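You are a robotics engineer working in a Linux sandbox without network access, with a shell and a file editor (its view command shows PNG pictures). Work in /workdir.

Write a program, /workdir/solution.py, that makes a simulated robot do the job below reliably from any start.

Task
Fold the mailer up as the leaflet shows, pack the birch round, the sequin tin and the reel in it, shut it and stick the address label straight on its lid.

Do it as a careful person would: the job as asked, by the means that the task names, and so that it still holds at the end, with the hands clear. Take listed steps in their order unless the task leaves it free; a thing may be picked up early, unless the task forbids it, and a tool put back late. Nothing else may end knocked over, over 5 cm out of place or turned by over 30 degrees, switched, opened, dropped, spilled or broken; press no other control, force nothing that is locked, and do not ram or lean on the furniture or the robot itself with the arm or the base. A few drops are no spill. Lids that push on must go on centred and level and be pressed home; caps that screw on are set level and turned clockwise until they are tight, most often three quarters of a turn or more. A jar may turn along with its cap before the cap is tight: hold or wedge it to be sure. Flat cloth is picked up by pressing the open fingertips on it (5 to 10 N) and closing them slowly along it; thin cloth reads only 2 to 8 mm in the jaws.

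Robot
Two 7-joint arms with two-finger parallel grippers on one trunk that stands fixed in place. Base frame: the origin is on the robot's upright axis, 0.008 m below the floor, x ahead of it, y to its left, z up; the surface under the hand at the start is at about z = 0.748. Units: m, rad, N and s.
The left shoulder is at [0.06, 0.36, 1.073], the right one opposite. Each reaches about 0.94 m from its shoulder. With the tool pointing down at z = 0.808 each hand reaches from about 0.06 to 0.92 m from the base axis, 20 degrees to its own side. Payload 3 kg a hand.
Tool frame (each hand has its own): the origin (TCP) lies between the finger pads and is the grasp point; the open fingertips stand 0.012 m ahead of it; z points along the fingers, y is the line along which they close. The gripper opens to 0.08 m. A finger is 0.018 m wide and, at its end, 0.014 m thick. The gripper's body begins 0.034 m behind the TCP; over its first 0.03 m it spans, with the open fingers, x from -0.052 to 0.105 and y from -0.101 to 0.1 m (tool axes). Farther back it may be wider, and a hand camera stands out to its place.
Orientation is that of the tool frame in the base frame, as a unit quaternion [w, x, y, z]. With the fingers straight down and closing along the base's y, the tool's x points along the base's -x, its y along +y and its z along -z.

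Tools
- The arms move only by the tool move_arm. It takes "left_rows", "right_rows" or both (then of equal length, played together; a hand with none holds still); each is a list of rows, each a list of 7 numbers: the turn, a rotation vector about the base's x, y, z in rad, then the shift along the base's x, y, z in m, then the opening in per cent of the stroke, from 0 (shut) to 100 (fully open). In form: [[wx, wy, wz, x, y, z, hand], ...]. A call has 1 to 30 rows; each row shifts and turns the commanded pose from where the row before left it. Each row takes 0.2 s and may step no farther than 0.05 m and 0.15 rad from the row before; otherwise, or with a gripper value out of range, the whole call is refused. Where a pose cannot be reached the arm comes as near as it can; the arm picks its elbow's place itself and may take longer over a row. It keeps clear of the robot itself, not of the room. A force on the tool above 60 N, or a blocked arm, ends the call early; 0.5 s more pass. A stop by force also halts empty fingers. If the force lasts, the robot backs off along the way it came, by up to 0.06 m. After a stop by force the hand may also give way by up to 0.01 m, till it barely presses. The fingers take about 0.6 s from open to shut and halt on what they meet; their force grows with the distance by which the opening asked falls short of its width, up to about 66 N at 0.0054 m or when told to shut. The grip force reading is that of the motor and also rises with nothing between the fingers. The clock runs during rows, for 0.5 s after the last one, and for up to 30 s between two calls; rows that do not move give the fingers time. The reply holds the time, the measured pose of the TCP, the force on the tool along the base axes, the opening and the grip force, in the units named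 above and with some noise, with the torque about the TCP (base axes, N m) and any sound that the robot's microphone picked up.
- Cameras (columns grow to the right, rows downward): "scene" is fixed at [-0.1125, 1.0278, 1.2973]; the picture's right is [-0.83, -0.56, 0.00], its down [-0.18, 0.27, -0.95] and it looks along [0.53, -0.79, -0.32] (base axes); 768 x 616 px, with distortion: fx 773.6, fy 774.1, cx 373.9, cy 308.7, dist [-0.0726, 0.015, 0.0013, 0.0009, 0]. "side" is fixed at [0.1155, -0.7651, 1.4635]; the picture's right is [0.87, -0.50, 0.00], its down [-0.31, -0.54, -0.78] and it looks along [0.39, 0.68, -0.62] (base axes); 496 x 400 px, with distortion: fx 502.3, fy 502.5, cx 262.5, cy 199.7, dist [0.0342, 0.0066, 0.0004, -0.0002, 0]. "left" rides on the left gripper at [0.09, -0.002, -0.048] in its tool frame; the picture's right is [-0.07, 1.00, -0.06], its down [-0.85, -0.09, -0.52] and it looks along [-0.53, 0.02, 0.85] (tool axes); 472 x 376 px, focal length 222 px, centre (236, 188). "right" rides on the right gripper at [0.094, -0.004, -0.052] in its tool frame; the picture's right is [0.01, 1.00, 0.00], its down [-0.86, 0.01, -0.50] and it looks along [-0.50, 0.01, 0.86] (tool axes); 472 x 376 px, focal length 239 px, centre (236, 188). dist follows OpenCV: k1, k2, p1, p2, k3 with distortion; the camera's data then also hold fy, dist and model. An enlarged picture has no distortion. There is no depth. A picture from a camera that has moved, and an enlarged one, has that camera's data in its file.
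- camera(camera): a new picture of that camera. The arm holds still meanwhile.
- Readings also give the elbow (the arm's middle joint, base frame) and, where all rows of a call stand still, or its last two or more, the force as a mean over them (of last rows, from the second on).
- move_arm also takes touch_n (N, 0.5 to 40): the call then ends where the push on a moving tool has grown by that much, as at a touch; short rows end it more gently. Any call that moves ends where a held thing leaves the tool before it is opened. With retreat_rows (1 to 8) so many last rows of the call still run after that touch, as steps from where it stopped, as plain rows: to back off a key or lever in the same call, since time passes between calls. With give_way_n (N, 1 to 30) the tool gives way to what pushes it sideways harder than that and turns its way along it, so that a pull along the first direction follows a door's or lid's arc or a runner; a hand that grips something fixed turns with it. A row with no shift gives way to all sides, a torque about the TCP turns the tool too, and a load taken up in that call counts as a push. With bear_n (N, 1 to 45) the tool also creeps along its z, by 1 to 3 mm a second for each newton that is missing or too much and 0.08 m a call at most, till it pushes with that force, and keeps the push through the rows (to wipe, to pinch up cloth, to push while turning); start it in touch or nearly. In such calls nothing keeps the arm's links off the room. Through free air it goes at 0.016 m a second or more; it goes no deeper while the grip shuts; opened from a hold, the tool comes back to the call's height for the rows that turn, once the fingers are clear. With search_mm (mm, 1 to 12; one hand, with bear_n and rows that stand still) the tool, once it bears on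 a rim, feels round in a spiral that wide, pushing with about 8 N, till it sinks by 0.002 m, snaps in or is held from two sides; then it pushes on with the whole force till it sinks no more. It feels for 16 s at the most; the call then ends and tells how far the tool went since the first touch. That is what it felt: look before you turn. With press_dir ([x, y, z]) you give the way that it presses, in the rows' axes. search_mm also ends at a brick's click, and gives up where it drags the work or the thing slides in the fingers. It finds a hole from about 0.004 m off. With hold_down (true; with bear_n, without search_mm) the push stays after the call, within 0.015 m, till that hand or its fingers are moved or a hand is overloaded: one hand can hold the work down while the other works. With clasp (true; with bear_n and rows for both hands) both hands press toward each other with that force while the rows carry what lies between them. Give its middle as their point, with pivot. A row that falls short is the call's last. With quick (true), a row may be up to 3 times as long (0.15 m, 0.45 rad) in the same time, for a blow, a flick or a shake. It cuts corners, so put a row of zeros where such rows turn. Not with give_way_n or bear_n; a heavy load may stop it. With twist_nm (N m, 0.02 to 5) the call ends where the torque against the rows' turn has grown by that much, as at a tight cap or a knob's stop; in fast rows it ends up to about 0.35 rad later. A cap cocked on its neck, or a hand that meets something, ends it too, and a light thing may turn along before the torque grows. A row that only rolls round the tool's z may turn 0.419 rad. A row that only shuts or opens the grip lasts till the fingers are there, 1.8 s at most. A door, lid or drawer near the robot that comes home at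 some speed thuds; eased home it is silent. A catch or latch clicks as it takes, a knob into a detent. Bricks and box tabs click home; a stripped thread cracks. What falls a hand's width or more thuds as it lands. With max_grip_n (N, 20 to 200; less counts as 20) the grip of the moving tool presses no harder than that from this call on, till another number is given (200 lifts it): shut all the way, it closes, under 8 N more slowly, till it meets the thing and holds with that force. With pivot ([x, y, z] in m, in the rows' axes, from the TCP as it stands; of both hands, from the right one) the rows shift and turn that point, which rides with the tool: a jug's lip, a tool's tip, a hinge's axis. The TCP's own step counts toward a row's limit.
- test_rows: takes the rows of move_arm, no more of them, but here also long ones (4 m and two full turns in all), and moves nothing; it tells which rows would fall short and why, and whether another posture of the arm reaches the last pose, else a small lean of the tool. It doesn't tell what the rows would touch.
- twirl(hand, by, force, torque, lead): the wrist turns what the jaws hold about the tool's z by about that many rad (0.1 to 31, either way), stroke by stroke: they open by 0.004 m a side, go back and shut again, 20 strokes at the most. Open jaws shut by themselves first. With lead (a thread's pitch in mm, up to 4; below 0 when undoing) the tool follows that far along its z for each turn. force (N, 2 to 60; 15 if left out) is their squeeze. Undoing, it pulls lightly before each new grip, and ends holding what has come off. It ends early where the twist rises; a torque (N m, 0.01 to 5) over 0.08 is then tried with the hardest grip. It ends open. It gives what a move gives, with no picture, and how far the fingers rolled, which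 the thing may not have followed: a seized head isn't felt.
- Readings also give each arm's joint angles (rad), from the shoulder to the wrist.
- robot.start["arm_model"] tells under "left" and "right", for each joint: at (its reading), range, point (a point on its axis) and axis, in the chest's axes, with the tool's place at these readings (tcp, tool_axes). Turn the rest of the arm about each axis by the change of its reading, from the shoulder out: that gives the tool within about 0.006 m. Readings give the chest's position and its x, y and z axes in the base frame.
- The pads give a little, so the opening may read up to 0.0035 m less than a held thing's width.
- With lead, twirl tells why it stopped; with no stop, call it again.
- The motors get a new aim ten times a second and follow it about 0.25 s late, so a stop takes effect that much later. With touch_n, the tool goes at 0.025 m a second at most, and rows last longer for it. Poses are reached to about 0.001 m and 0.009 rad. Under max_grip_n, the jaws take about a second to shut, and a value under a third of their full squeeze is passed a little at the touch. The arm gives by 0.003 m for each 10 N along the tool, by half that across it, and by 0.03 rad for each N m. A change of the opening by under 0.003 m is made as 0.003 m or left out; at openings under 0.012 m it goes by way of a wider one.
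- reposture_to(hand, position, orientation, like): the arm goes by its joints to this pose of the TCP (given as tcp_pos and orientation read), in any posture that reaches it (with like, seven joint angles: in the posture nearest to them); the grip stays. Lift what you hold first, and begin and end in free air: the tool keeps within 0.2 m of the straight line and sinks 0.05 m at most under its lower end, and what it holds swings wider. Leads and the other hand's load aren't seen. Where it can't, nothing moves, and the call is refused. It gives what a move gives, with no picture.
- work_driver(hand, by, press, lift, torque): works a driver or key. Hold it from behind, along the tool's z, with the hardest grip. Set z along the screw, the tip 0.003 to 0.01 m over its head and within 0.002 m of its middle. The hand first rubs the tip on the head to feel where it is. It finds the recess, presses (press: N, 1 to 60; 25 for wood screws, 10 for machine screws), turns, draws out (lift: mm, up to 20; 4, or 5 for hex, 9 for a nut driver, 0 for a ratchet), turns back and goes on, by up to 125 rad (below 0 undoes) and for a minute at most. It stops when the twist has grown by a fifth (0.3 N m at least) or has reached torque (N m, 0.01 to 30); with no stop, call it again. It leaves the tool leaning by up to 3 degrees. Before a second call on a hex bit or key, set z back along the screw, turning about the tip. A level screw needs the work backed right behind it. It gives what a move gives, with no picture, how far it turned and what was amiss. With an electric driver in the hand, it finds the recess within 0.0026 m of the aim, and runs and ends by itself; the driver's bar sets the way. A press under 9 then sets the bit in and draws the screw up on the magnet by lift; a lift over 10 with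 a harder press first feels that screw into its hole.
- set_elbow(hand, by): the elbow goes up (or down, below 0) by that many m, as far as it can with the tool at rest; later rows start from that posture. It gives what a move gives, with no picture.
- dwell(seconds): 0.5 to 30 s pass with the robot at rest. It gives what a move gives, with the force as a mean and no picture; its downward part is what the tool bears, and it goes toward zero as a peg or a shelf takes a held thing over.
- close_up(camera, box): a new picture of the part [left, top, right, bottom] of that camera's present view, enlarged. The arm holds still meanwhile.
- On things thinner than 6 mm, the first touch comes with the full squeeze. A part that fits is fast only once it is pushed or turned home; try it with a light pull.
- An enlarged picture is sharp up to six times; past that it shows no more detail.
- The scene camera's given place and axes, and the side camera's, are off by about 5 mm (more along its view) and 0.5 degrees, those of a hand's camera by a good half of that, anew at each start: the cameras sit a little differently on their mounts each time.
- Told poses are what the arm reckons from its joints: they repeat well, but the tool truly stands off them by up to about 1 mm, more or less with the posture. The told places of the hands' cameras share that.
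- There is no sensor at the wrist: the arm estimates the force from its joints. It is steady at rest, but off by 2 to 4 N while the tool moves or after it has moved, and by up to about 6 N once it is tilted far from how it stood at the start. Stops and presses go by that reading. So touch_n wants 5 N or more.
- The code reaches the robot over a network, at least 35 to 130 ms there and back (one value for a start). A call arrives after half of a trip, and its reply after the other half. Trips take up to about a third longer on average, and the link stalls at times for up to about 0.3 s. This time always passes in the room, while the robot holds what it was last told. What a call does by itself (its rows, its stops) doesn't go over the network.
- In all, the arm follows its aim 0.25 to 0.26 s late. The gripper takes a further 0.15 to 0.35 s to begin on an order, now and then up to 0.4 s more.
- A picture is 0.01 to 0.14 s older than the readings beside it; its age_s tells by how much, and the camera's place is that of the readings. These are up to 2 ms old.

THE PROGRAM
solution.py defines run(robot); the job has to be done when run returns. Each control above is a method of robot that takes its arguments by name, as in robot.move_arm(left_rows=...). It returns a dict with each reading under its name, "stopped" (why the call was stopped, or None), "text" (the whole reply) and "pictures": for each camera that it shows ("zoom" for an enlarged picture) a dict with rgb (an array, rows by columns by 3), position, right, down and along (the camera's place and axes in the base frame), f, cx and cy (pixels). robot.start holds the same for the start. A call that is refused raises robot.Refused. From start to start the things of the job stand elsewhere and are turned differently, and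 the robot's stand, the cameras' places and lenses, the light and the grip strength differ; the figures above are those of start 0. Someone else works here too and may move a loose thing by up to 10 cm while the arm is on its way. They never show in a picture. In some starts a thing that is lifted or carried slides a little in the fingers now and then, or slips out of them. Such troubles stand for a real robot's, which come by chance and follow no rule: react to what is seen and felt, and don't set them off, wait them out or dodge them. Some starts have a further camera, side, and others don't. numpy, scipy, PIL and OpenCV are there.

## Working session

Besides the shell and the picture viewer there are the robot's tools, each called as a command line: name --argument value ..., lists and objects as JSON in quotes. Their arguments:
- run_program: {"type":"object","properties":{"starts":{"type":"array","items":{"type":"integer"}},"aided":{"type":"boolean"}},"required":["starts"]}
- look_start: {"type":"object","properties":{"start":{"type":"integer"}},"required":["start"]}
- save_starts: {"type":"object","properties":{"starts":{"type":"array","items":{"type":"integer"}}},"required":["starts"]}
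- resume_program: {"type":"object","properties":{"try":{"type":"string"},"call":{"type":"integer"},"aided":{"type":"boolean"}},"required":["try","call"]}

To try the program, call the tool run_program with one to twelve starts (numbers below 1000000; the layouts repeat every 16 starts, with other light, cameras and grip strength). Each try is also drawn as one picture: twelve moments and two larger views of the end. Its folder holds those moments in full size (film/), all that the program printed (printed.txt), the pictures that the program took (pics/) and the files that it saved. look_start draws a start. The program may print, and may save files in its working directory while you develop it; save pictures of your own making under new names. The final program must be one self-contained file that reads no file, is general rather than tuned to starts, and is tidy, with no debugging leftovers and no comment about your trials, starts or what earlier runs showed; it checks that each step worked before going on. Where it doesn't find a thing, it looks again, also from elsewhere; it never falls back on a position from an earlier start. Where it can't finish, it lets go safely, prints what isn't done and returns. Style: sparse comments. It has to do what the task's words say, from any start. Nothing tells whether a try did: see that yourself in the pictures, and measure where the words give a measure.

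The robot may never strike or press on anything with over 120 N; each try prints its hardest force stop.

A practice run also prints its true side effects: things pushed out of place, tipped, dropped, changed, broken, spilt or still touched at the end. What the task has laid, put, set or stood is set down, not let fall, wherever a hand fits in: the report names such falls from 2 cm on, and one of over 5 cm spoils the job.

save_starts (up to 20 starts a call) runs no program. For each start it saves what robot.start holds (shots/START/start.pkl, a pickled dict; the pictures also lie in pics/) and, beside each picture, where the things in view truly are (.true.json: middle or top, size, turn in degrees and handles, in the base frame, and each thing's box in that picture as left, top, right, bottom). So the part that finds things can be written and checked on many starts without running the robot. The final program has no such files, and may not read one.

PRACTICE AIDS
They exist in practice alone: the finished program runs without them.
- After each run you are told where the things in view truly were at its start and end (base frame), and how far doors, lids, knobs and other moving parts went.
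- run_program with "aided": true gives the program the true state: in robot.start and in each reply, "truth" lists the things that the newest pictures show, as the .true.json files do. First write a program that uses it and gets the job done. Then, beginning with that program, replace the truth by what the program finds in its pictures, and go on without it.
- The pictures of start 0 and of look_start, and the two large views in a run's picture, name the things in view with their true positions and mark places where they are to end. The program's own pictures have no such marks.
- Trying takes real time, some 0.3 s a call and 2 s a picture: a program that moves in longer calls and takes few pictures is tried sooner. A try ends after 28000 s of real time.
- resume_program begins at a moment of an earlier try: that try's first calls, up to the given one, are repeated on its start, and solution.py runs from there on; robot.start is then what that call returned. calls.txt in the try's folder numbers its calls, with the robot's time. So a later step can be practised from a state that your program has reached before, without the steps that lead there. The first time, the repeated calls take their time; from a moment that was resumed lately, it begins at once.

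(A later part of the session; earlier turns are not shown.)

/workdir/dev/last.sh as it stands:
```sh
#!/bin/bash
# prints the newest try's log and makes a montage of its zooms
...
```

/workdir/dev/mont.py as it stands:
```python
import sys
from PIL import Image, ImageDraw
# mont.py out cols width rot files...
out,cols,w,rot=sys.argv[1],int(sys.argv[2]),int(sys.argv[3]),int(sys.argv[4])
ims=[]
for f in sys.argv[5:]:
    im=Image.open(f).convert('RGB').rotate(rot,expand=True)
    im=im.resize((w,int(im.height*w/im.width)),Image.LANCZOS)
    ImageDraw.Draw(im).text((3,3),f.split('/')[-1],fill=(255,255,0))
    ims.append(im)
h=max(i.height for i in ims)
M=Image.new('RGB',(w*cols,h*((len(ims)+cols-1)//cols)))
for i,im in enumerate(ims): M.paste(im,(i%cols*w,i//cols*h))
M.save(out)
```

```bash
cd /workdir; dev/last.sh 2 600
```

```text
runs/026_start10
2 s l[-200.5   21.   170.2] F[ 3.7 -0.9  0.7] w0.0 r[ 69.1 -61.3  31.5] F[-0.9  0.5  0.6] w2.8 M[-1  0  1] -87 t0 BW=77 FW=90 LBE=-22 LLW=52 RBE=-21
3 behind l[-137.9  118.9   42.1] F[3.5 1.1 1.8] w0.0 M[-1  0  1] -87 t0 BW=76 FW=90 LBE=-22 LLW=52
    [0.087, 0.681, 0.211, 2.028, 1.538, 0.855, 0.517]
4 45 l[-133.1   47.4   45.1] F[1.2 3.7 2.8] w0.0 M[-1 -1  4] -87 t2 FW=92 LBE=29 LIW=1 LLW=52 LOW=-2 LWT=1 ROW=1
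   SHORT left 0.02109768703461321 0.02151898047307234 [0.723, 0.442, -0.075, 2.283, 0.728, 0.321, 1.613]
5 90 l[-114.5   30.4   53.1] F[-32.9  15.8  10.8] w0.0 M[ 2 -3  8] -87 t4 FW=92 LBE=57 LIW=2 LLW=50 LOW=-14 LWT=8 ROW=4
6 130 l[-62.6  19.5  45.5] F[-23.2   6.9   4.6] w0.0 M[14  5  2] -94 t0 BW=92 FW=91 LBE=120 LLW=103 LWT=1 ROW=1
   SHORT left 0.020272380791783777 0.020019106121595596 [0.33, 0.272, 0.108, 2.438, 1.566, 0.663, 0.62]
7 off l[-158.7    6.7   95.4] F[ 3.4 -0.5  2. ] w0.0 M[0 0 1] -87 t0 FW=90 LBE=66 LIW=1 LLW=58 LWT=1
8 behind l[-137.4 -105.4   42. ] F[4.2 0.1 0.7] w0.0 M[0 0 1] -87 t0 BW=77 FW=90 LIW=1 LWT=1 RBE=-21
    [0.318, 0.379, 0.169, 2.623, 2.021, 0.92, 0.124]
9 45 l[-132.6  -46.    44. ] F[ 4.3 -0.8 -0.1] w0.0 M[1 2 1] -88 t0 BW=76 FW=90 LBE=66 LFE=39 LIW=1 LWT=1
10 90 l[-99.9 -18.4  48.6] F[-0.1 -1.9  1.1] w0.0 M[1 1 1] -87 t0 BW=76 FW=90 LBE=66 LFE=98 LIW=1 LWT=1
11 130 l[-69.  -24.4  48.7] F[1.2 0.2 0.5] w0.0 M[0 0 1] -87 t0 BW=76 FW=90 LBE=66 LFE=146 LIW=1 LWT=1
12 off l[-176.3  -19.   100.4] F[ 3.2 -0.8  1.7] w0.0 M[0 0 1] -87 t0 BW=76 FW=90 LBE=66 LFE=81 LIW=1 LWT=1
14 off l[-176.3  -19.   100.4] F[ 3.2 -0.8  1.7] w0.0 r[ 69.5 -61.4  31.1] F[ 0.7 -1.4 -0.2] w2.8 M[0 0 1] -87 t0 BW=76 FW=90 LBE=66 LFE=81 LIW=1 LWT=1
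16 rolled l[-274.6   -0.7   51.2] F[ 2.3 -0.1  0.4] w0.0 M[ 4  1 31] -86 t13 BW=76 FW=92 LIW=1 LWT=1 RBE=-18 RFE=-26 RIW=2 ROW=9 RWT=2
17 under l[-229.7    0.7   52.8] F[-5.4  0.1  2.7] w0.0 M[ 5  2 30] -87 t13 BW=76 FW=92 LIW=1 LOW=1 LWT=1 RBE=-18 RFE=-28 RIW=2 ROW=9 RWT=2
18 unroll l[-216.    -0.7   51.8] F[-1.1  0.2  1.6] w0.0 M[2 0 2] -87 t0 BW=78 FW=90 LBE=66 LFE=82 LIW=11 LOW=22 LWT=12 ROW=1 RWT=1
19 45 67 l[-183.6   -1.6   92.3] F[ 1.   0.  -1.2] w0.0 M[1 1 2] -87 t0 BW=72 FW=88 LBE=70 LFE=84 LIW=9 LOW=44 LWT=12 ROW=1 RWT=1
20 70 112 l[-120.6   -1.3  113.6] F[ 0.7 -1.2  1.5] w0.0 M[1 1 2] -87 t1 FW=90 LBE=85 LFE=89 LIW=6 LLW=58 LOW=80 LWT=9 ROW=1 RWT=1
21 88 148 l[-101.4   -0.1   99.8] F[ 0.1 -0.   4.4] w56.4 M[1 1 2] -87 t1 FW=90 LBE=94 LFE=90 LIW=22 LLW=58 LOW=90 LWT=32 ROW=1 RWT=1
22 90 180 l[-90.8  -0.6  78.3] F[-1.2 -0.8  3.7] w56.4 M[1 1 2] -87 t1 BW=68 FW=90 LBE=96 LFE=90 LIW=51 LOW=90 LWT=39 ROW=1 RWT=1
23 205 l[-82.7   0.2  65. ] F[ 0.2 -0.7  5.9] w39.2 M[1 1 2] -87 t0 BW=69 FW=90 LBE=94 LFE=90 LIW=86 LOW=90 LWT=26 ROW=1 RWT=1
24 225 l[-82.4   0.1  60.1] F[ 1.4 -3.2 16.5] w34.4 M[1 1 2] -87 t0 BW=69 FW=89 LBE=90 LFE=90 LIW=99 LOW=90 LWT=22 ROW=1 RWT=1
25 245 l[-84.1   0.5  59.7] F[ 4.8 -7.3 33.6] w31.2 M[1 1 2] -87 t0 BW=69 FW=89 LBE=89 LFE=90 LIW=108 LOW=90 LWT=16 ROW=1 RWT=1
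   SHORT left 0.022103966442309348 0.035187170570543165 [0.958, 0.443, -0.239, 2.253, 0.274, 0.438, 0.543]
26 260 l[-84.5   1.   59.2] F[12.8 -7.  38. ] w29.6 M[0 1 2] -87 t0 BW=69 FW=89 LBE=89 LFE=90 LIW=110 LOW=90 LWT=15 ROW=1 RWT=1
   STOP stopped in row 2 (left hand): the force on the tool passed its limit at 72 N (the readings are from after the stop); the commanded pose is now the mea
27 pinch l[-83.8   1.6  59.9] F[ 1.6 -0.9  5.3] w39.6 M[1 2 2] -87 t0 BW=69 FW=89 LBE=89 LFE=90 LIW=101 LOW=89 LWT=19 ROW=1 RWT=1
   SHORT left 0.02435094719556796 0.03989140920214454 [0.944, 0.445, -0.229, 2.253, 0.274, 0.429, 0.539]
   SHORT left 0.026061845116430993 0.04949559303849301 [1.011, 0.34, -0.323, 2.274, 0.147, 0.588, 0.641]
29 off l[-106.3   -1.7   96.3] F[ 0.5 -1.4  0.8] w30.0 M[0 1 2] -87 t0 FW=89 LBE=79 LFE=88 LIW=71 LLW=57 LOW=64 LWT=22 RWT=1
30 off l[-106.3   -1.7   96.3] F[ 0.5 -1.4  0.8] w30.0 r[ 68.4 -60.2  31.9] F[-2.2 -0.6 -0.9] w2.8 M[0 1 2] -87 t0 FW=89 LBE=79 LFE=88 LIW=71 LLW=57 LOW=64 LWT=22 RWT=1
90 185.9 s close_up
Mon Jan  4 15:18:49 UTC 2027
```

View /workdir/v/a.png

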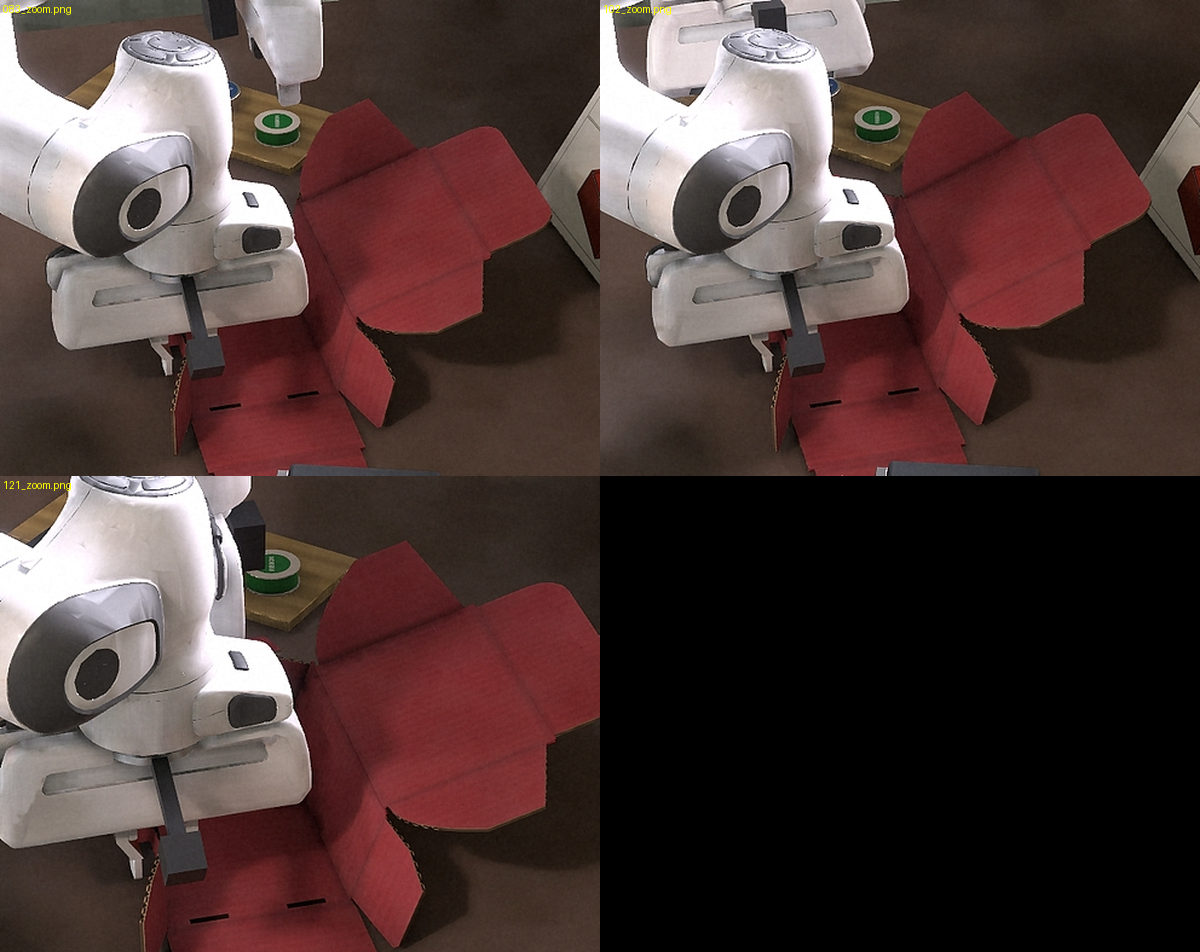

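```bash
cd /workdir && ls . dev runs && cat dev/lib0.py && cat dev/mk.sh dev/last.sh
```

```text
.:
dev
pics
runs
shots
solution.py
start0
v

dev:
kin.py
last.sh
lay.py
lib0.py
mk.sh
mont.py
ortho.py
summ.py

runs:
002_start4
003_start4
004_start15
005_start15
006_start15
007_start15
008_start10
009_start10
010_start10
011_start10
012_start10
013_start10
014_start10
015_start10
016_start10
017_start10
018_start10
019_start10
020_start10
021_start10
022_start10
023_start10
024_start10
025_start10
026_start10
import json
import numpy as np
from scipy.spatial.transform import Rotation as Rot

HANDS = ("left", "right")
rad = np.radians
LOG = open("log.txt", "w")
def log(*a):
    print(*a, file=LOG, flush=True)
np.set_printoptions(precision=1, suppress=True, linewidth=200)

def rot(axis, deg):
    return Rot.from_rotvec(rad(deg) * np.eye(3)["xyz".index(axis)]).as_matrix()

class X:
    """Experiment rig; poses are fingertip places in mailer mm."""
    def __init__(s, robot, o=None, yaw=None):
        s.robot = Count(robot); s.r = robot.start; s.T = {}; s.cmd = {}; s.note(s.r)
        for h in HANDS:
            s.cmd[h] = [*s.meas(h), s.r[h + "_gripper_width"] / 0.0008]
        m = s.T.get("mailer")
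        s.o = np.array(o if o is not None else [*m["centre"][:2], m["foot_top_z"][0]])
        s.F = rot("z", m["yaw"] if yaw is None else yaw)
    def note(s, r):
        s.fresh = set()
        for t in r.get("truth") or []:
            s.T[t["name"]] = t; s.fresh.add(t["name"])
    def meas(s, h):
        w, x, y, z = s.r[h + "_orientation"]
        return np.array(s.r[h + "_tcp_pos"]), Rot.from_quat([x, y, z, w]).as_matrix()
    def P(s, x, y, z, yaw=0, rx=0, ry=0, g=0, off=(0, 0, 12)):
        # yaw 0: camera toward mailer -y, jaws along mailer x
        D = np.array([[0, -1, 0], [-1, 0, 0], [0, 0, -1.]])
        R = s.F @ rot("x", rx) @ rot("y", ry) @ rot("z", yaw) @ D
        return [s.o + s.F @ np.array([x, y, z]) / 1e3 - R @ np.array(off) / 1e3, R, g / 0.8]
    def rows(s, h, wps, step):
        out = []; p, R, g = s.cmd[h]
        for q, Q, k in wps:
            w = Rot.from_matrix(Q @ R.T).as_rotvec(); d = q - p
            n = max(1, int(np.ceil(max(np.linalg.norm(d) / (step / 1e3), np.linalg.norm(w) / 0.14) - 1e-6)))
            out += [[*(w / n), *(d / n), float(np.clip(k, 0, 100))]] * n
            p, R, g = q, Q, k
        return out
    def go(s, left=None, right=None, step=40, wait=0, **kw):
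        W = {h: (w if isinstance(w[0], list) else [w]) for h, w in zip(HANDS, (left, right)) if w is not None}
        rows = {h: s.rows(h, w, step) for h, w in W.items()}
        n = max(map(len, rows.values())) + wait
        for h in rows:
            rows[h] += [[0] * 6 + [rows[h][-1][6]]] * (n - len(rows[h]))
        for i in range(0, n, 30):
            s.r = s.robot.move_arm(**{h + "_rows": [list(map(float, r)) for r in rows[h][i:i + 30]] for h in rows}, **kw)
            s.note(s.r)
            extra = [l for l in s.r["text"].split("\n") if not l.startswith(("time", "left_", "right_", "chest", "stopped in", "stops so far")) and "joints allow" not in l]
            if extra: log("   >>", str(extra)[:200])
            if s.r["stopped"] and "as much as was asked" not in s.r["stopped"]: log("   STOP", s.r["stopped"][:150])
            if s.r["stopped"] or "bear_n" in kw or "give_way_n" in kw or extra:
                for h in rows: s.cmd[h] = [*s.meas(h), rows[h][-1][6]]
                if s.r["stopped"] or extra: return s.r["stopped"] or extra
        if "bear_n" not in kw and "give_way_n" not in kw:
            for h in W:
                s.cmd[h] = list(W[h][-1])
                e = np.linalg.norm(s.meas(h)[0] - s.cmd[h][0]); a = Rot.from_matrix(s.meas(h)[1] @ s.cmd[h][1].T).magnitude()
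                if e > 0.02 or a > 0.06:
                    log("   SHORT", h, e, a, s.r[h + "_joint angles"]); s.cmd[h][:2] = s.meas(h)
    def reframe(s):
        m = s.T["mailer"]; s.o[:2] = m["centre"][:2]; s.F = rot("z", m["yaw"])
    def dw(s, t):
        s.r = s.robot.dwell(seconds=t); s.note(s.r)
    def rel(s, h, x=0, y=0, z=0, g=None):
        p, R, k = s.cmd[h]
        return [p + s.F @ np.array([x, y, z]) / 1e3, R, k if g is None else g / 0.8]
    def press(s, h, mm=6, far=15):
        s.go(**{h: s.rel(h, z=-far)}, step=2, touch_n=6)
        if mm: s.go(**{h: s.rel(h, z=-mm)}, step=3)
    def hold(s, h, n=20):
        s.go(**{h: s.cmd[h]}, wait=7, bear_n=n, hold_down=True, press_dir=[0, 0, -1])
    def tip(s, h):
        p, R = s.meas(h)
        return s.F.T @ (p + R[:, 2] * 0.012 - s.o) * 1e3
    def show(s, tag="", hands=HANDS):
        ab = lambda n: "".join(w[0] for w in n.split()[1:]).upper()
        m = s.T["mailer"]
        c = s.F.T @ (np.array(m["centre"]) - s.o) * 1e3
        log(s.robot.n, tag, *[f"{h[0]}{s.tip(h)} F{s.F.T @ s.r[h + '_wrist_force']} w{s.r[h + '_gripper_width'] * 1e3:.1f}" for h in hands],
            f"M{c.round().astype(int)} {m['yaw']:.0f} t{m['tilt']}", " ".join(f"{ab(n)}={s.T[n]['now']:.0f}" for n in sorted(s.fresh) if "now" in s.T[n] and abs(s.T[n]['now']) > 0.4))
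    def pic(s, cam, box=None):
        r = s.robot.camera(camera=cam) if box is None else s.robot.close_up(camera=cam, box=box)
        s.note(r); return r
    def zoom(s, cam, x=0, y=0, z=40, size=450):
        c = s.robot.start["pictures"].get(cam) or s.__dict__.setdefault("cams", {}).get(cam)
        if c is None:
            c = s.cams[cam] = s.pic(cam)["pictures"][cam]
        d = s.o + s.F @ np.array([x, y, z]) / 1e3 - c["position"]; k = c["f"] / (d @ c["along"])
        u, v, a = c["cx"] + k * d @ c["right"], c["cy"] + k * d @ c["down"], k * size / 2e3
        H, W = c["rgb"].shape[:2]
        return s.pic(cam, [int(max(0, u - a)), int(max(0, v - a * .8)), int(min(W, u + a)), int(min(H, v + a * .8))])
    def table(s, h):
        s.go(**{h: s.rel(h, z=-14)}, step=1.5, touch_n=8); return s.tip(h)[2]
    def free(s, h, z=35):
        s.go(**{h: s.rel(h, z=z)}, wait=1); s.cmd[h][:2] = s.meas(h)
C=lambda a: np.cos(rad(a)); S=lambda a: np.sin(rad(a))
class Count:
    def __init__(s, r): s.r = r; s.n = 0; s.start = r.start
    def __getattr__(s, k):
        s.n += 1; return getattr(s.r, k)
def ears(x,h):
    k=1 if h=='right' else -1; H=[h]
    E=lambda u,y,z,lean: x.P(k*u,y,z,-90*k,ry=k*lean)
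    for s,y0 in ((1,118),(-1,105)):
        x.go(**{h:[E(175,s*y0,80,55),E(170,s*y0,45,60),E(137,s*y0,42,60)]},step=15); x.show('behind',H); log('   ',x.r[h+'_joint angles'])
        x.go(**{h:[E(137,s*80,42,60),E(132,s*45,44,55)]},step=8); x.show('45',H)
        x.go(**{h:[E(115,s*25,48,30),E(98,s*18,48,15)]},step=8); x.show('90',H)
        x.go(**{h:[E(80,s*18,48,15),E(68,s*24,48,15)]},step=8,wait=10); x.show('130',H)
        x.go(**{h:[E(80,s*18,48,15),E(118,s*18,48,15),E(125,s*18,100,15),E(175,s*18,100,45)]},step=10); x.show('off',H)
def side(x,h):
    k=1 if h=='right' else -1; H=[h]; o='left' if k==1 else 'right'
    t=x.tip(o); base=list(x.cmd[o])
    def roll(r):
        pv=x.o+x.F@np.array([-k*.0985,0,0]); Q=x.F@rot('y',-k*r)@x.F.T
        return [pv+Q@(base[0]-pv),Q@base[1],0]
    W=lambda u,z,lean,g=0,w=13: x.P(k*u,0,z,0,ry=k*lean,g=g,off=(0,k*(g/2+w),12))
    def pt(a,p,d): return 98.5+69*C(a)+6.5*C((a+p)/2)+d*C(p)+1.5*S(p),1.5+69*S(a)+6.5*S((a+p)/2)+d*S(p)-1.5*C(p)
    x.go(**{h:[W(262,120,35),W(262,58,35)]},step=20); x.go(**{o:[roll(r) for r in (3,6,9,12,15)]}); x.show('rolled',H)
    x.go(**{h:W(215,58,35)},step=8); x.show('under',H)
    x.go(**{h:[W(215-12*i/5,58,35) for i in range(1,6)],o:[roll(r) for r in (12,9,6,3,0)]}); x.show('unroll',H)
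    for a,p,lean,g in ((45,67,30,0),(70,112,15,0),(88,148,5,56),(90,180,0,56)):
        x.go(**{h:W(*pt(a,p,46),lean,g)},step=8); x.show(f'{a} {p}',H)
    for p in (205,225,245,260):
        u,z=pt(90,p,33); x.go(**{h:W(u,z,0,102-u,0)},step=4,wait=3); x.show(f'{p}',H)
    x.go(**{h:x.P(k*95,0,36,0)},wait=6); x.show('pinch',H)
    x.go(**{h:x.P(k*95,0,36,0,g=30)},wait=4); x.go(**{h:x.P(k*95,0,120,0,g=30)},step=10); x.show('off',H)
#!/bin/bash
cd /workdir; cat dev/lib0.py - > solution.py
#!/bin/bash
# prints the newest try's log and makes a montage of its zooms
cd /workdir; D=$(ls -d runs/* | sort -V | tail -1); echo $D; sed -E "s/ (LFE|RFE)=-2[45]//g" $D/log.txt; tail -1 $D/calls.txt
F=$(ls $D/pics/*.png | grep -v /000_ | grep -E "${3:-zoom}"); [ -n "$F" ] && python3 dev/mont.py v/a.png ${1:-3} ${2:-500} 0 $F; date
```

```bash
cd /workdir && for r in 012 016 018 024 026; do echo "=== $r"; sed -n '/^def run/,$p' runs/${r}_start10/solution.py; done; cat dev/kin.py
```

```text
=== 012
def run(robot):
    x=X(robot); P=x.P; R=['right']; L=['left']
    x.go(right=[P(85,33,150,90,g=80),P(85,33,60,179,g=80),P(85,33,7,179,g=80)],left=[P(-200,-150,200,-90),P(-70,-150,60,-90)]); x.hold('right',30)
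    x.go(left=P(-70,-150,4,-90)); z=x.table('left'); x.show('table')
    x.go(left=P(-70,-149,z+.7,-90))
    x.go(left=P(-70,-138,z+.7,-90),step=1,touch_n=5); x.show('edge',L); y0=x.tip('left')[1]+3
    def at(a,r=69,lo=0): return P(-70,y0+69-r*C(a),z+.7+r*S(a)-lo,-90)
    for aa in ((0,),(3,),(6,10),(15,20),(25,30),(35,40)): x.go(left=[at(a) for a in aa],step=7); x.show('flick',L)
    x.go(left=[at(35,80),at(10,76,10),at(10,70,10)],step=12); x.show('rel',L); assert x.T['mailer front wall']['now']>5
    x.go(left=[at(a,69.5+a/40,10) for a in range(10,70,10)],step=12); x.show('60',L)
    x.go(left=[at(75,70,10),at(95,68,10),at(120,58),at(140,58)],step=10); x.show('140',L)
    x.go(left=at(153,58),step=4); x.show('153',L); x.dw(4)
    x.go(left=[at(120,60),at(80,66,8),at(70,110)],step=15); x.show('off',L)
    x.free('right'); x.go(right=[x.rel('right',z=80),P(50,280,150,90,g=40)]); x.reframe()
    x.go(left=[P(-205,-50,110,-90,g=80),P(-205,0,110,-90,g=80),P(-205,0,8,-90,g=80)]); x.hold('left',30)
    Q=lambda y,z,g=60,rx=-4: P(30,y,z,90,rx=rx,g=g,off=(0,-g/2,12))
    x.go(right=Q(320,6)); z=x.table('right')-2.1; x.show('table')
    x.go(right=Q(319,z+.5)); x.go(right=Q(305,z+.5),step=1,touch_n=5); x.show('edge',R); y0=x.tip('right')[1]+30-3
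    for aa in ((0,),(3,),(6,10),(15,20),(25,30),(35,40,50)): x.go(right=[Q(y0-62*(1-C(a)),z+.5+62*S(a)) for a in aa],step=7); x.show('flick',R)
    x.go(right=[Q(y0+5,40),Q(y0+5,3)],step=12); x.show('rel',R)
    x.go(right=[Q(y0-62*(1-C(a))+a/30,z+62*S(a)-8) for a in range(10,100,10)],step=12); x.show('90',R)
    x.go(right=[Q(y0-60,35,rx=0)]+[Q(y0-60,35,g,0) for g in (50,40,30,20,10)],step=12,wait=2); x.show('in',R)
    x.go(right=P(30,y0-61,35,90),wait=5,max_grip_n=40); x.show('pinch',R); Y=y0-61-189
    def ch(b,l,lean=0):
        return P(30,Y+69*C(b)+120*C(b+l),1.5+69*S(b)+120*S(b+l),90,rx=lean,off=(0,0,12+33.5))
    for c in ((8,12),(25,25),(45,30),(70,35),(90,35,20),(70,20,0),(45,0,0),(35,0,0),(45,-20,0),(60,-35,0),(80,-50,0),(100,-60,0)):
        x.go(right=ch(*c),step=8); x.show(str(c),R)
        if np.linalg.norm(x.r['right_wrist_force'])>15: break
    x.zoom('side',0,100,80,500)
=== 016
def run(robot):
    x=X(robot); P=x.P; R=['right']; L=['left']
    x.go(left=[P(-40,-61.5,110,-90,g=50),P(-40,-61.5,35,-90,g=50)]); x.go(left=P(-40,-61.5,35,-90),wait=5,max_grip_n=50); x.show('pinch',L)
    x.go(left=[P(-40,-61.5,36,-90),P(-40,-121.5,36,-90),P(-40,-121.5,35,-90)],step=8); x.show('carried',L)
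    x.go(left=P(-40,-121.5,35,-90,g=30),wait=3); x.go(left=P(-40,-121.5,120,-90,g=30)); x.show('left',L); x.reframe()
    x.go(left=[P(-205,-50,160,-90,g=60),P(-205,190,120,-90,g=60),P(-80,195,60,-90,ry=-12,g=70),P(-80,195,10,-90,ry=-12,g=70)]); x.hold('left',35)
    Q=lambda y,z,g=0: P(45,y,z,90,g=g,off=(0,13,12))
    x.go(right=Q(320,8)); z=x.table('right'); x.show('table')
    x.go(right=Q(319,z+.6)); x.go(right=Q(305,z+.6),step=1,touch_n=5); x.show('edge',R); y0=x.tip('right')[1]-13-3
    x.go(right=[Q(y0-62*(1-C(a)),z+.6+62*S(a)) for a in (0,3,6,10,15,20,25,30,35,40,45)],step=7); x.show('flick',R)
    x.go(right=[Q(y0+8,40),Q(y0+8,3)],step=12); x.show('rel',R); assert x.T['mailer tuck flap']['now']>5
    x.go(right=[Q(y0+2-62*(1-C(a))+a/30,z+62*S(a)-8) for a in range(10,100,10)],step=12); x.show('90',R)
    x.go(right=[Q(y0-30,60),Q(y0,80),P(45,y0-45,80,90,g=80),P(45,y0-45,35,90,g=80)],step=12); x.show('straddle',R)
    x.go(right=[P(45,y0-58.5+g*13.5/80,35,90,g=g) for g in (60,40,30,20,10)],step=12,wait=2); x.show('in',R)
    x.go(right=P(45,y0-58.5,35,90),wait=5,max_grip_n=40); x.show('pinch',R); Y=y0-58.5-189
    x.free('left'); x.go(left=[P(-205,100,120,-90,g=80),P(-205,0,120,-90,g=80),P(-205,0,8,-90,g=80)]); x.hold('left',30)
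    def ch(b,l,lean=0):
        return P(45,Y+69*C(b)+120*C(b+l),1.5+69*S(b)+120*S(b+l),90,rx=lean,off=(0,0,12+33.5))
    for c in ((8,12),(25,25),(45,30),(70,35),(90,35,20),(70,20,0),(45,0,0),(35,0,0),(45,-20,0),(60,-35,0),(80,-50,0),(100,-60,0),(120,-70),(140,-80)):
        x.go(right=ch(*c),step=8); x.show(str(c),R)
        if np.linalg.norm(x.r['right_wrist_force'])>20: break
    x.zoom('side',0,100,80,500)
=== 018
def run(robot):
    x=X(robot); P=x.P; R=['right']; L=['left']
    x.go(right=[P(70,200,100,90,ry=12,g=70),P(70,200,10,90,ry=12,g=70)]); x.hold('right',35)
    Q=lambda u,z,g=0: P(-u,202,z,-179,g=g,off=(0,13,12))
    x.go(left=[P(-165,-60,160,-90),Q(155,120),Q(155,8)]); z=x.table('left'); x.show('table')
    x.go(left=Q(154,z+.6)); x.go(left=Q(140,z+.6),step=1,touch_n=5); x.show('edge',L); u0=-x.tip('left')[0]-13-2.5
    x.go(left=[Q(87+(u0-87)*C(a),z+.6+(u0-86)*S(a)) for a in (0,3,6,10,15,20,25,30,35,40,45,50,55,60,65,70)],step=7); x.show('flick',L)
    x.go(left=[Q(u0-20,62),Q(u0+8,62),P(-115,195,75,-179,g=80)],step=12); x.show('rel',L); assert x.T['mailer left lid wing']['now']>5
    x.go(left=[P(-120,195,50,-179,rx=-15,g=80),P(-120,195,16,-179,rx=-15,g=80)],step=12); x.show('straddle',L)
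    x.go(left=[P(-80-g/2,195,z,-179,rx=-15,g=g) for g,z in ((60,16),(50,18),(40,24),(30,27),(20,27),(14,25))],step=12,wait=2); x.show('in',L)
    x.go(left=P(-87,195,25,-179,rx=-15),wait=5,max_grip_n=200); x.show('pinch',L)
    x.free('right'); x.go(right=[P(190,100,120,90,g=80),P(190,0,120,90,g=80),P(190,0,8,90,g=80)]); x.hold('right',35)
    def ch(b,A,g=0):
        return P(-87,61.5+69*C(b)+64.5*C(A)-23.5*S(A),1.5+69*S(b)+64.5*S(A)+23.5*C(A),-179,rx=A-15,g=g)
    prev=(0,0)
    for c in ((15,5),(45,15),(75,30),(100,45),(125,55),(140,55),(153,55),(120,50),(90,35)):
        x.go(left=[ch(*v) for v in np.linspace(prev,c,6)[1:]],step=12); x.show(str(c),L); prev=c
        if c[0]==153: x.dw(4); x.zoom('side',0,60,80,500)
        if np.linalg.norm(x.r['left_wrist_force'])>30: break
    x.go(left=ch(*c,g=20),wait=3); x.go(left=x.rel('left',z=60,y=-20),step=12); x.show('off')
    x.zoom('side',0,60,80,500)
=== 024
def run(robot):
    from scipy.optimize import least_squares
    x=X(robot); P=x.P; R=['right']; L=['left']; Y=172; Z=26; LE=-25
    x.go(left=[P(-120,Y,50,-179,rx=LE,g=80),P(-120,Y,14,-179,rx=LE,g=80)],step=12)
    x.go(left=[P(-80-g/2,Y,z,-179,rx=LE,g=g) for g,z in ((60,14),(50,16),(40,20),(30,Z),(20,Z+2),(14,Z+2))],step=12,wait=2); x.show('in',L)
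    x.go(left=P(-87,Y,Z+2,-179,rx=LE,g=8),wait=2)
    x.go(left=P(-87,Y,Z-12,-179,rx=LE,g=8),step=2,touch_n=6); x.show('palm',L); Z=x.tip('left')[2]+.5
    x.go(left=P(-87,Y,Z,-179,rx=LE),wait=5,max_grip_n=200); x.show('pinch',L)
    x.free('right',80); x.go(right=[P(80,100,130,90,g=40),P(75,-61.5,130,90,g=40),P(75,-62,95,90,g=40)]); x.go(right=P(75,-61.5,31,90,g=40),step=10);x.go(right=P(75,-61.5,31,90),wait=5); x.show('front')
    u,v=Y-130.5,Z-1.5; c=np.array([61.5,1.5]); pts=[]
    def ch(b,A,g=0):
        return P(-87,c[0]+69*C(b)+u*C(A)-v*S(A),c[1]+69*S(b)+u*S(A)+v*C(A),-179,rx=A+LE,g=g)
    prev=(0,0)
    for k in ((12,25),(32,50),(50,50),(70,50),(85,50),(100,50),(110,50),(120,50),(130,50),(140,50),(148,50),(154,50),(158,50),(140,50),(120,45),(90,30)):
        x.go(left=[ch(*w) for w in np.linspace(prev,k,4)[1:]],step=10,wait=1); x.show(str(k),L); prev=k
        A=k[1]; t=x.tip('left')[1:]; h=t-[u*C(A)-v*S(A),u*S(A)+v*C(A)]; F=(x.F.T@x.r['left_wrist_force'])[1:]
        if k[0]>=85 and len(pts)<9:
            pts.append(h); Pp=np.array(pts); wt=0.7**np.arange(len(pts))[::-1]
            c=least_squares(lambda c:np.r_[wt*(np.linalg.norm(Pp-c,axis=1)-69),0.03*(c-[55,1.5])],c).x
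            log('     c',c,np.degrees(np.arctan2(*(h-c)[::-1])).round(1))
        if np.linalg.norm(F)>40: break
        if k[0]==158: x.dw(3); x.zoom('side',0,60,80,500); x.show('top'); log(x.r['left_joint angles'])
    x.go(left=ch(*k,g=10),wait=3); x.go(left=x.rel('left',x=-25,g=70),step=5,wait=2); x.go(left=x.rel('left',z=70,y=-10),step=12); x.show('off')
    x.zoom('side',0,60,80,500); x.show('off')
=== 026
def run(robot):
    x=X(robot); P=x.P; R=['right']; L=['left']; x.cmd['right'][2]=0
    x.go(left=[P(-190,40,200,-179,ry=-10),P(-200,40,200,-90,ry=-15),P(-200,40,200,0,ry=-25),P(-200,20,170,90,ry=-45)],step=25); x.show('s'); 
    ears(x,'left')
    x.zoom('side',0,60,80,500); x.show('off')
    side(x,'left')
    x.zoom('side',0,60,80,400); x.show('off')
import pickle,numpy as np
from scipy.spatial.transform import Rotation as Rot
_d=pickle.load(open('/workdir/shots/0/start.pkl','rb')); AM=_d['arm_model']; CH=np.array([0,0,1.073])
def rot(axis, deg): return Rot.from_rotvec(np.radians(deg) * np.eye(3)["xyz".index(axis)]).as_matrix()
def rv(a,t):
    K=np.array([[0,-a[2],a[1]],[a[2],0,-a[0]],[-a[1],a[0],0]]); return np.eye(3)+np.sin(t)*K+(1-np.cos(t))*K@K
def fk(h,q):
    m=AM[h]; R=np.eye(3); t=np.zeros(3); A=[];Pn=[]
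    for a,p,q0,qi in zip(m['axis'],m['point'],m['at'],q):
        a=np.array(a)/np.linalg.norm(a);p=np.array(p); A.append(R@a);Pn.append(R@p+t)
        r=rv(a,qi-q0); t=t+R@(p-r@p); R=R@r
    p=R@m['tcp']+t; A=np.array(A)
    J=np.vstack([np.cross(A,p-np.array(Pn)).T,A.T])
    return p+CH,R@np.array(m['tool_axes']).T,J,np.array(Pn)+CH
def ik(h,p,R,q,it=60):
    lo,hi=np.array(AM[h]['range']).T; q=np.array(q,float)
    for i in range(it):
        a,B,J,_=fk(h,q); e=np.r_[p-a,0.2*Rot.from_matrix(R@B.T).as_rotvec()]; J=J*np.r_[1,1,1,.2,.2,.2][:,None]
        if np.linalg.norm(e)<2e-4: break
        free=np.ones(7)
        for k in range(3):
            Jf=J*free; d=Jf.T@np.linalg.solve(Jf@Jf.T+1e-4*np.eye(6),e)
            bad=((q+d<lo)|(q+d>hi))&(free>0)
            if not bad.any(): break
            free[bad]=0
        q=np.clip(q+d*min(1,0.2/(np.abs(d).max()+1e-9)),lo,hi)
    return q,np.linalg.norm(e)
D0=np.array([[0,-1,0],[-1,0,0],[0,0,-1.]])
def pose(M,x,y,z,yaw=0,rx=0,ry=0):
    F=rot('z',M[2]); R=F@rot('x',rx)@rot('y',ry)@rot('z',yaw)@D0
    return np.array([M[0],M[1],.742])+F@np.array([x,y,z])/1e3-R[:,2]*.012,R
def best(h,p,R,n=14):
    lo,hi=np.array(AM[h]['range']).T; out=[]; rng=np.random.default_rng(0)
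    for i in range(n):
        q0=np.array([0,.4,0,2.1,0,.9,-.8])+rng.uniform(-1,1,7)*[.6,.2,.6,.3,2,.5,2.6]
        q,e=ik(h,p,R,q0)
        if e>1e-3: continue
        W=np.array([.3,1,1,.5,.3,.3,.3]); ref=np.array([0,.3,0,1.9,0,1.2,-.8])
        for k in range(25):
            J=fk(h,q)[2]; nv=np.linalg.svd(J)[2][-1]
            g=W*(q-ref)+20*(np.maximum(0,q-hi+.35)-np.maximum(0,lo+.35-q))
            q2,e2=ik(h,p,R,np.clip(q-nv*np.clip(.15*(g@nv),-.15,.15),lo,hi),8)
            if e2>1e-3: break
            q=q2
        out.append((float(W@(q-ref)**2+20*np.sum(np.maximum(0,.35-np.minimum(q-lo,hi-q))**2)),q))
    out.sort(key=lambda a:a[0]); return out
```

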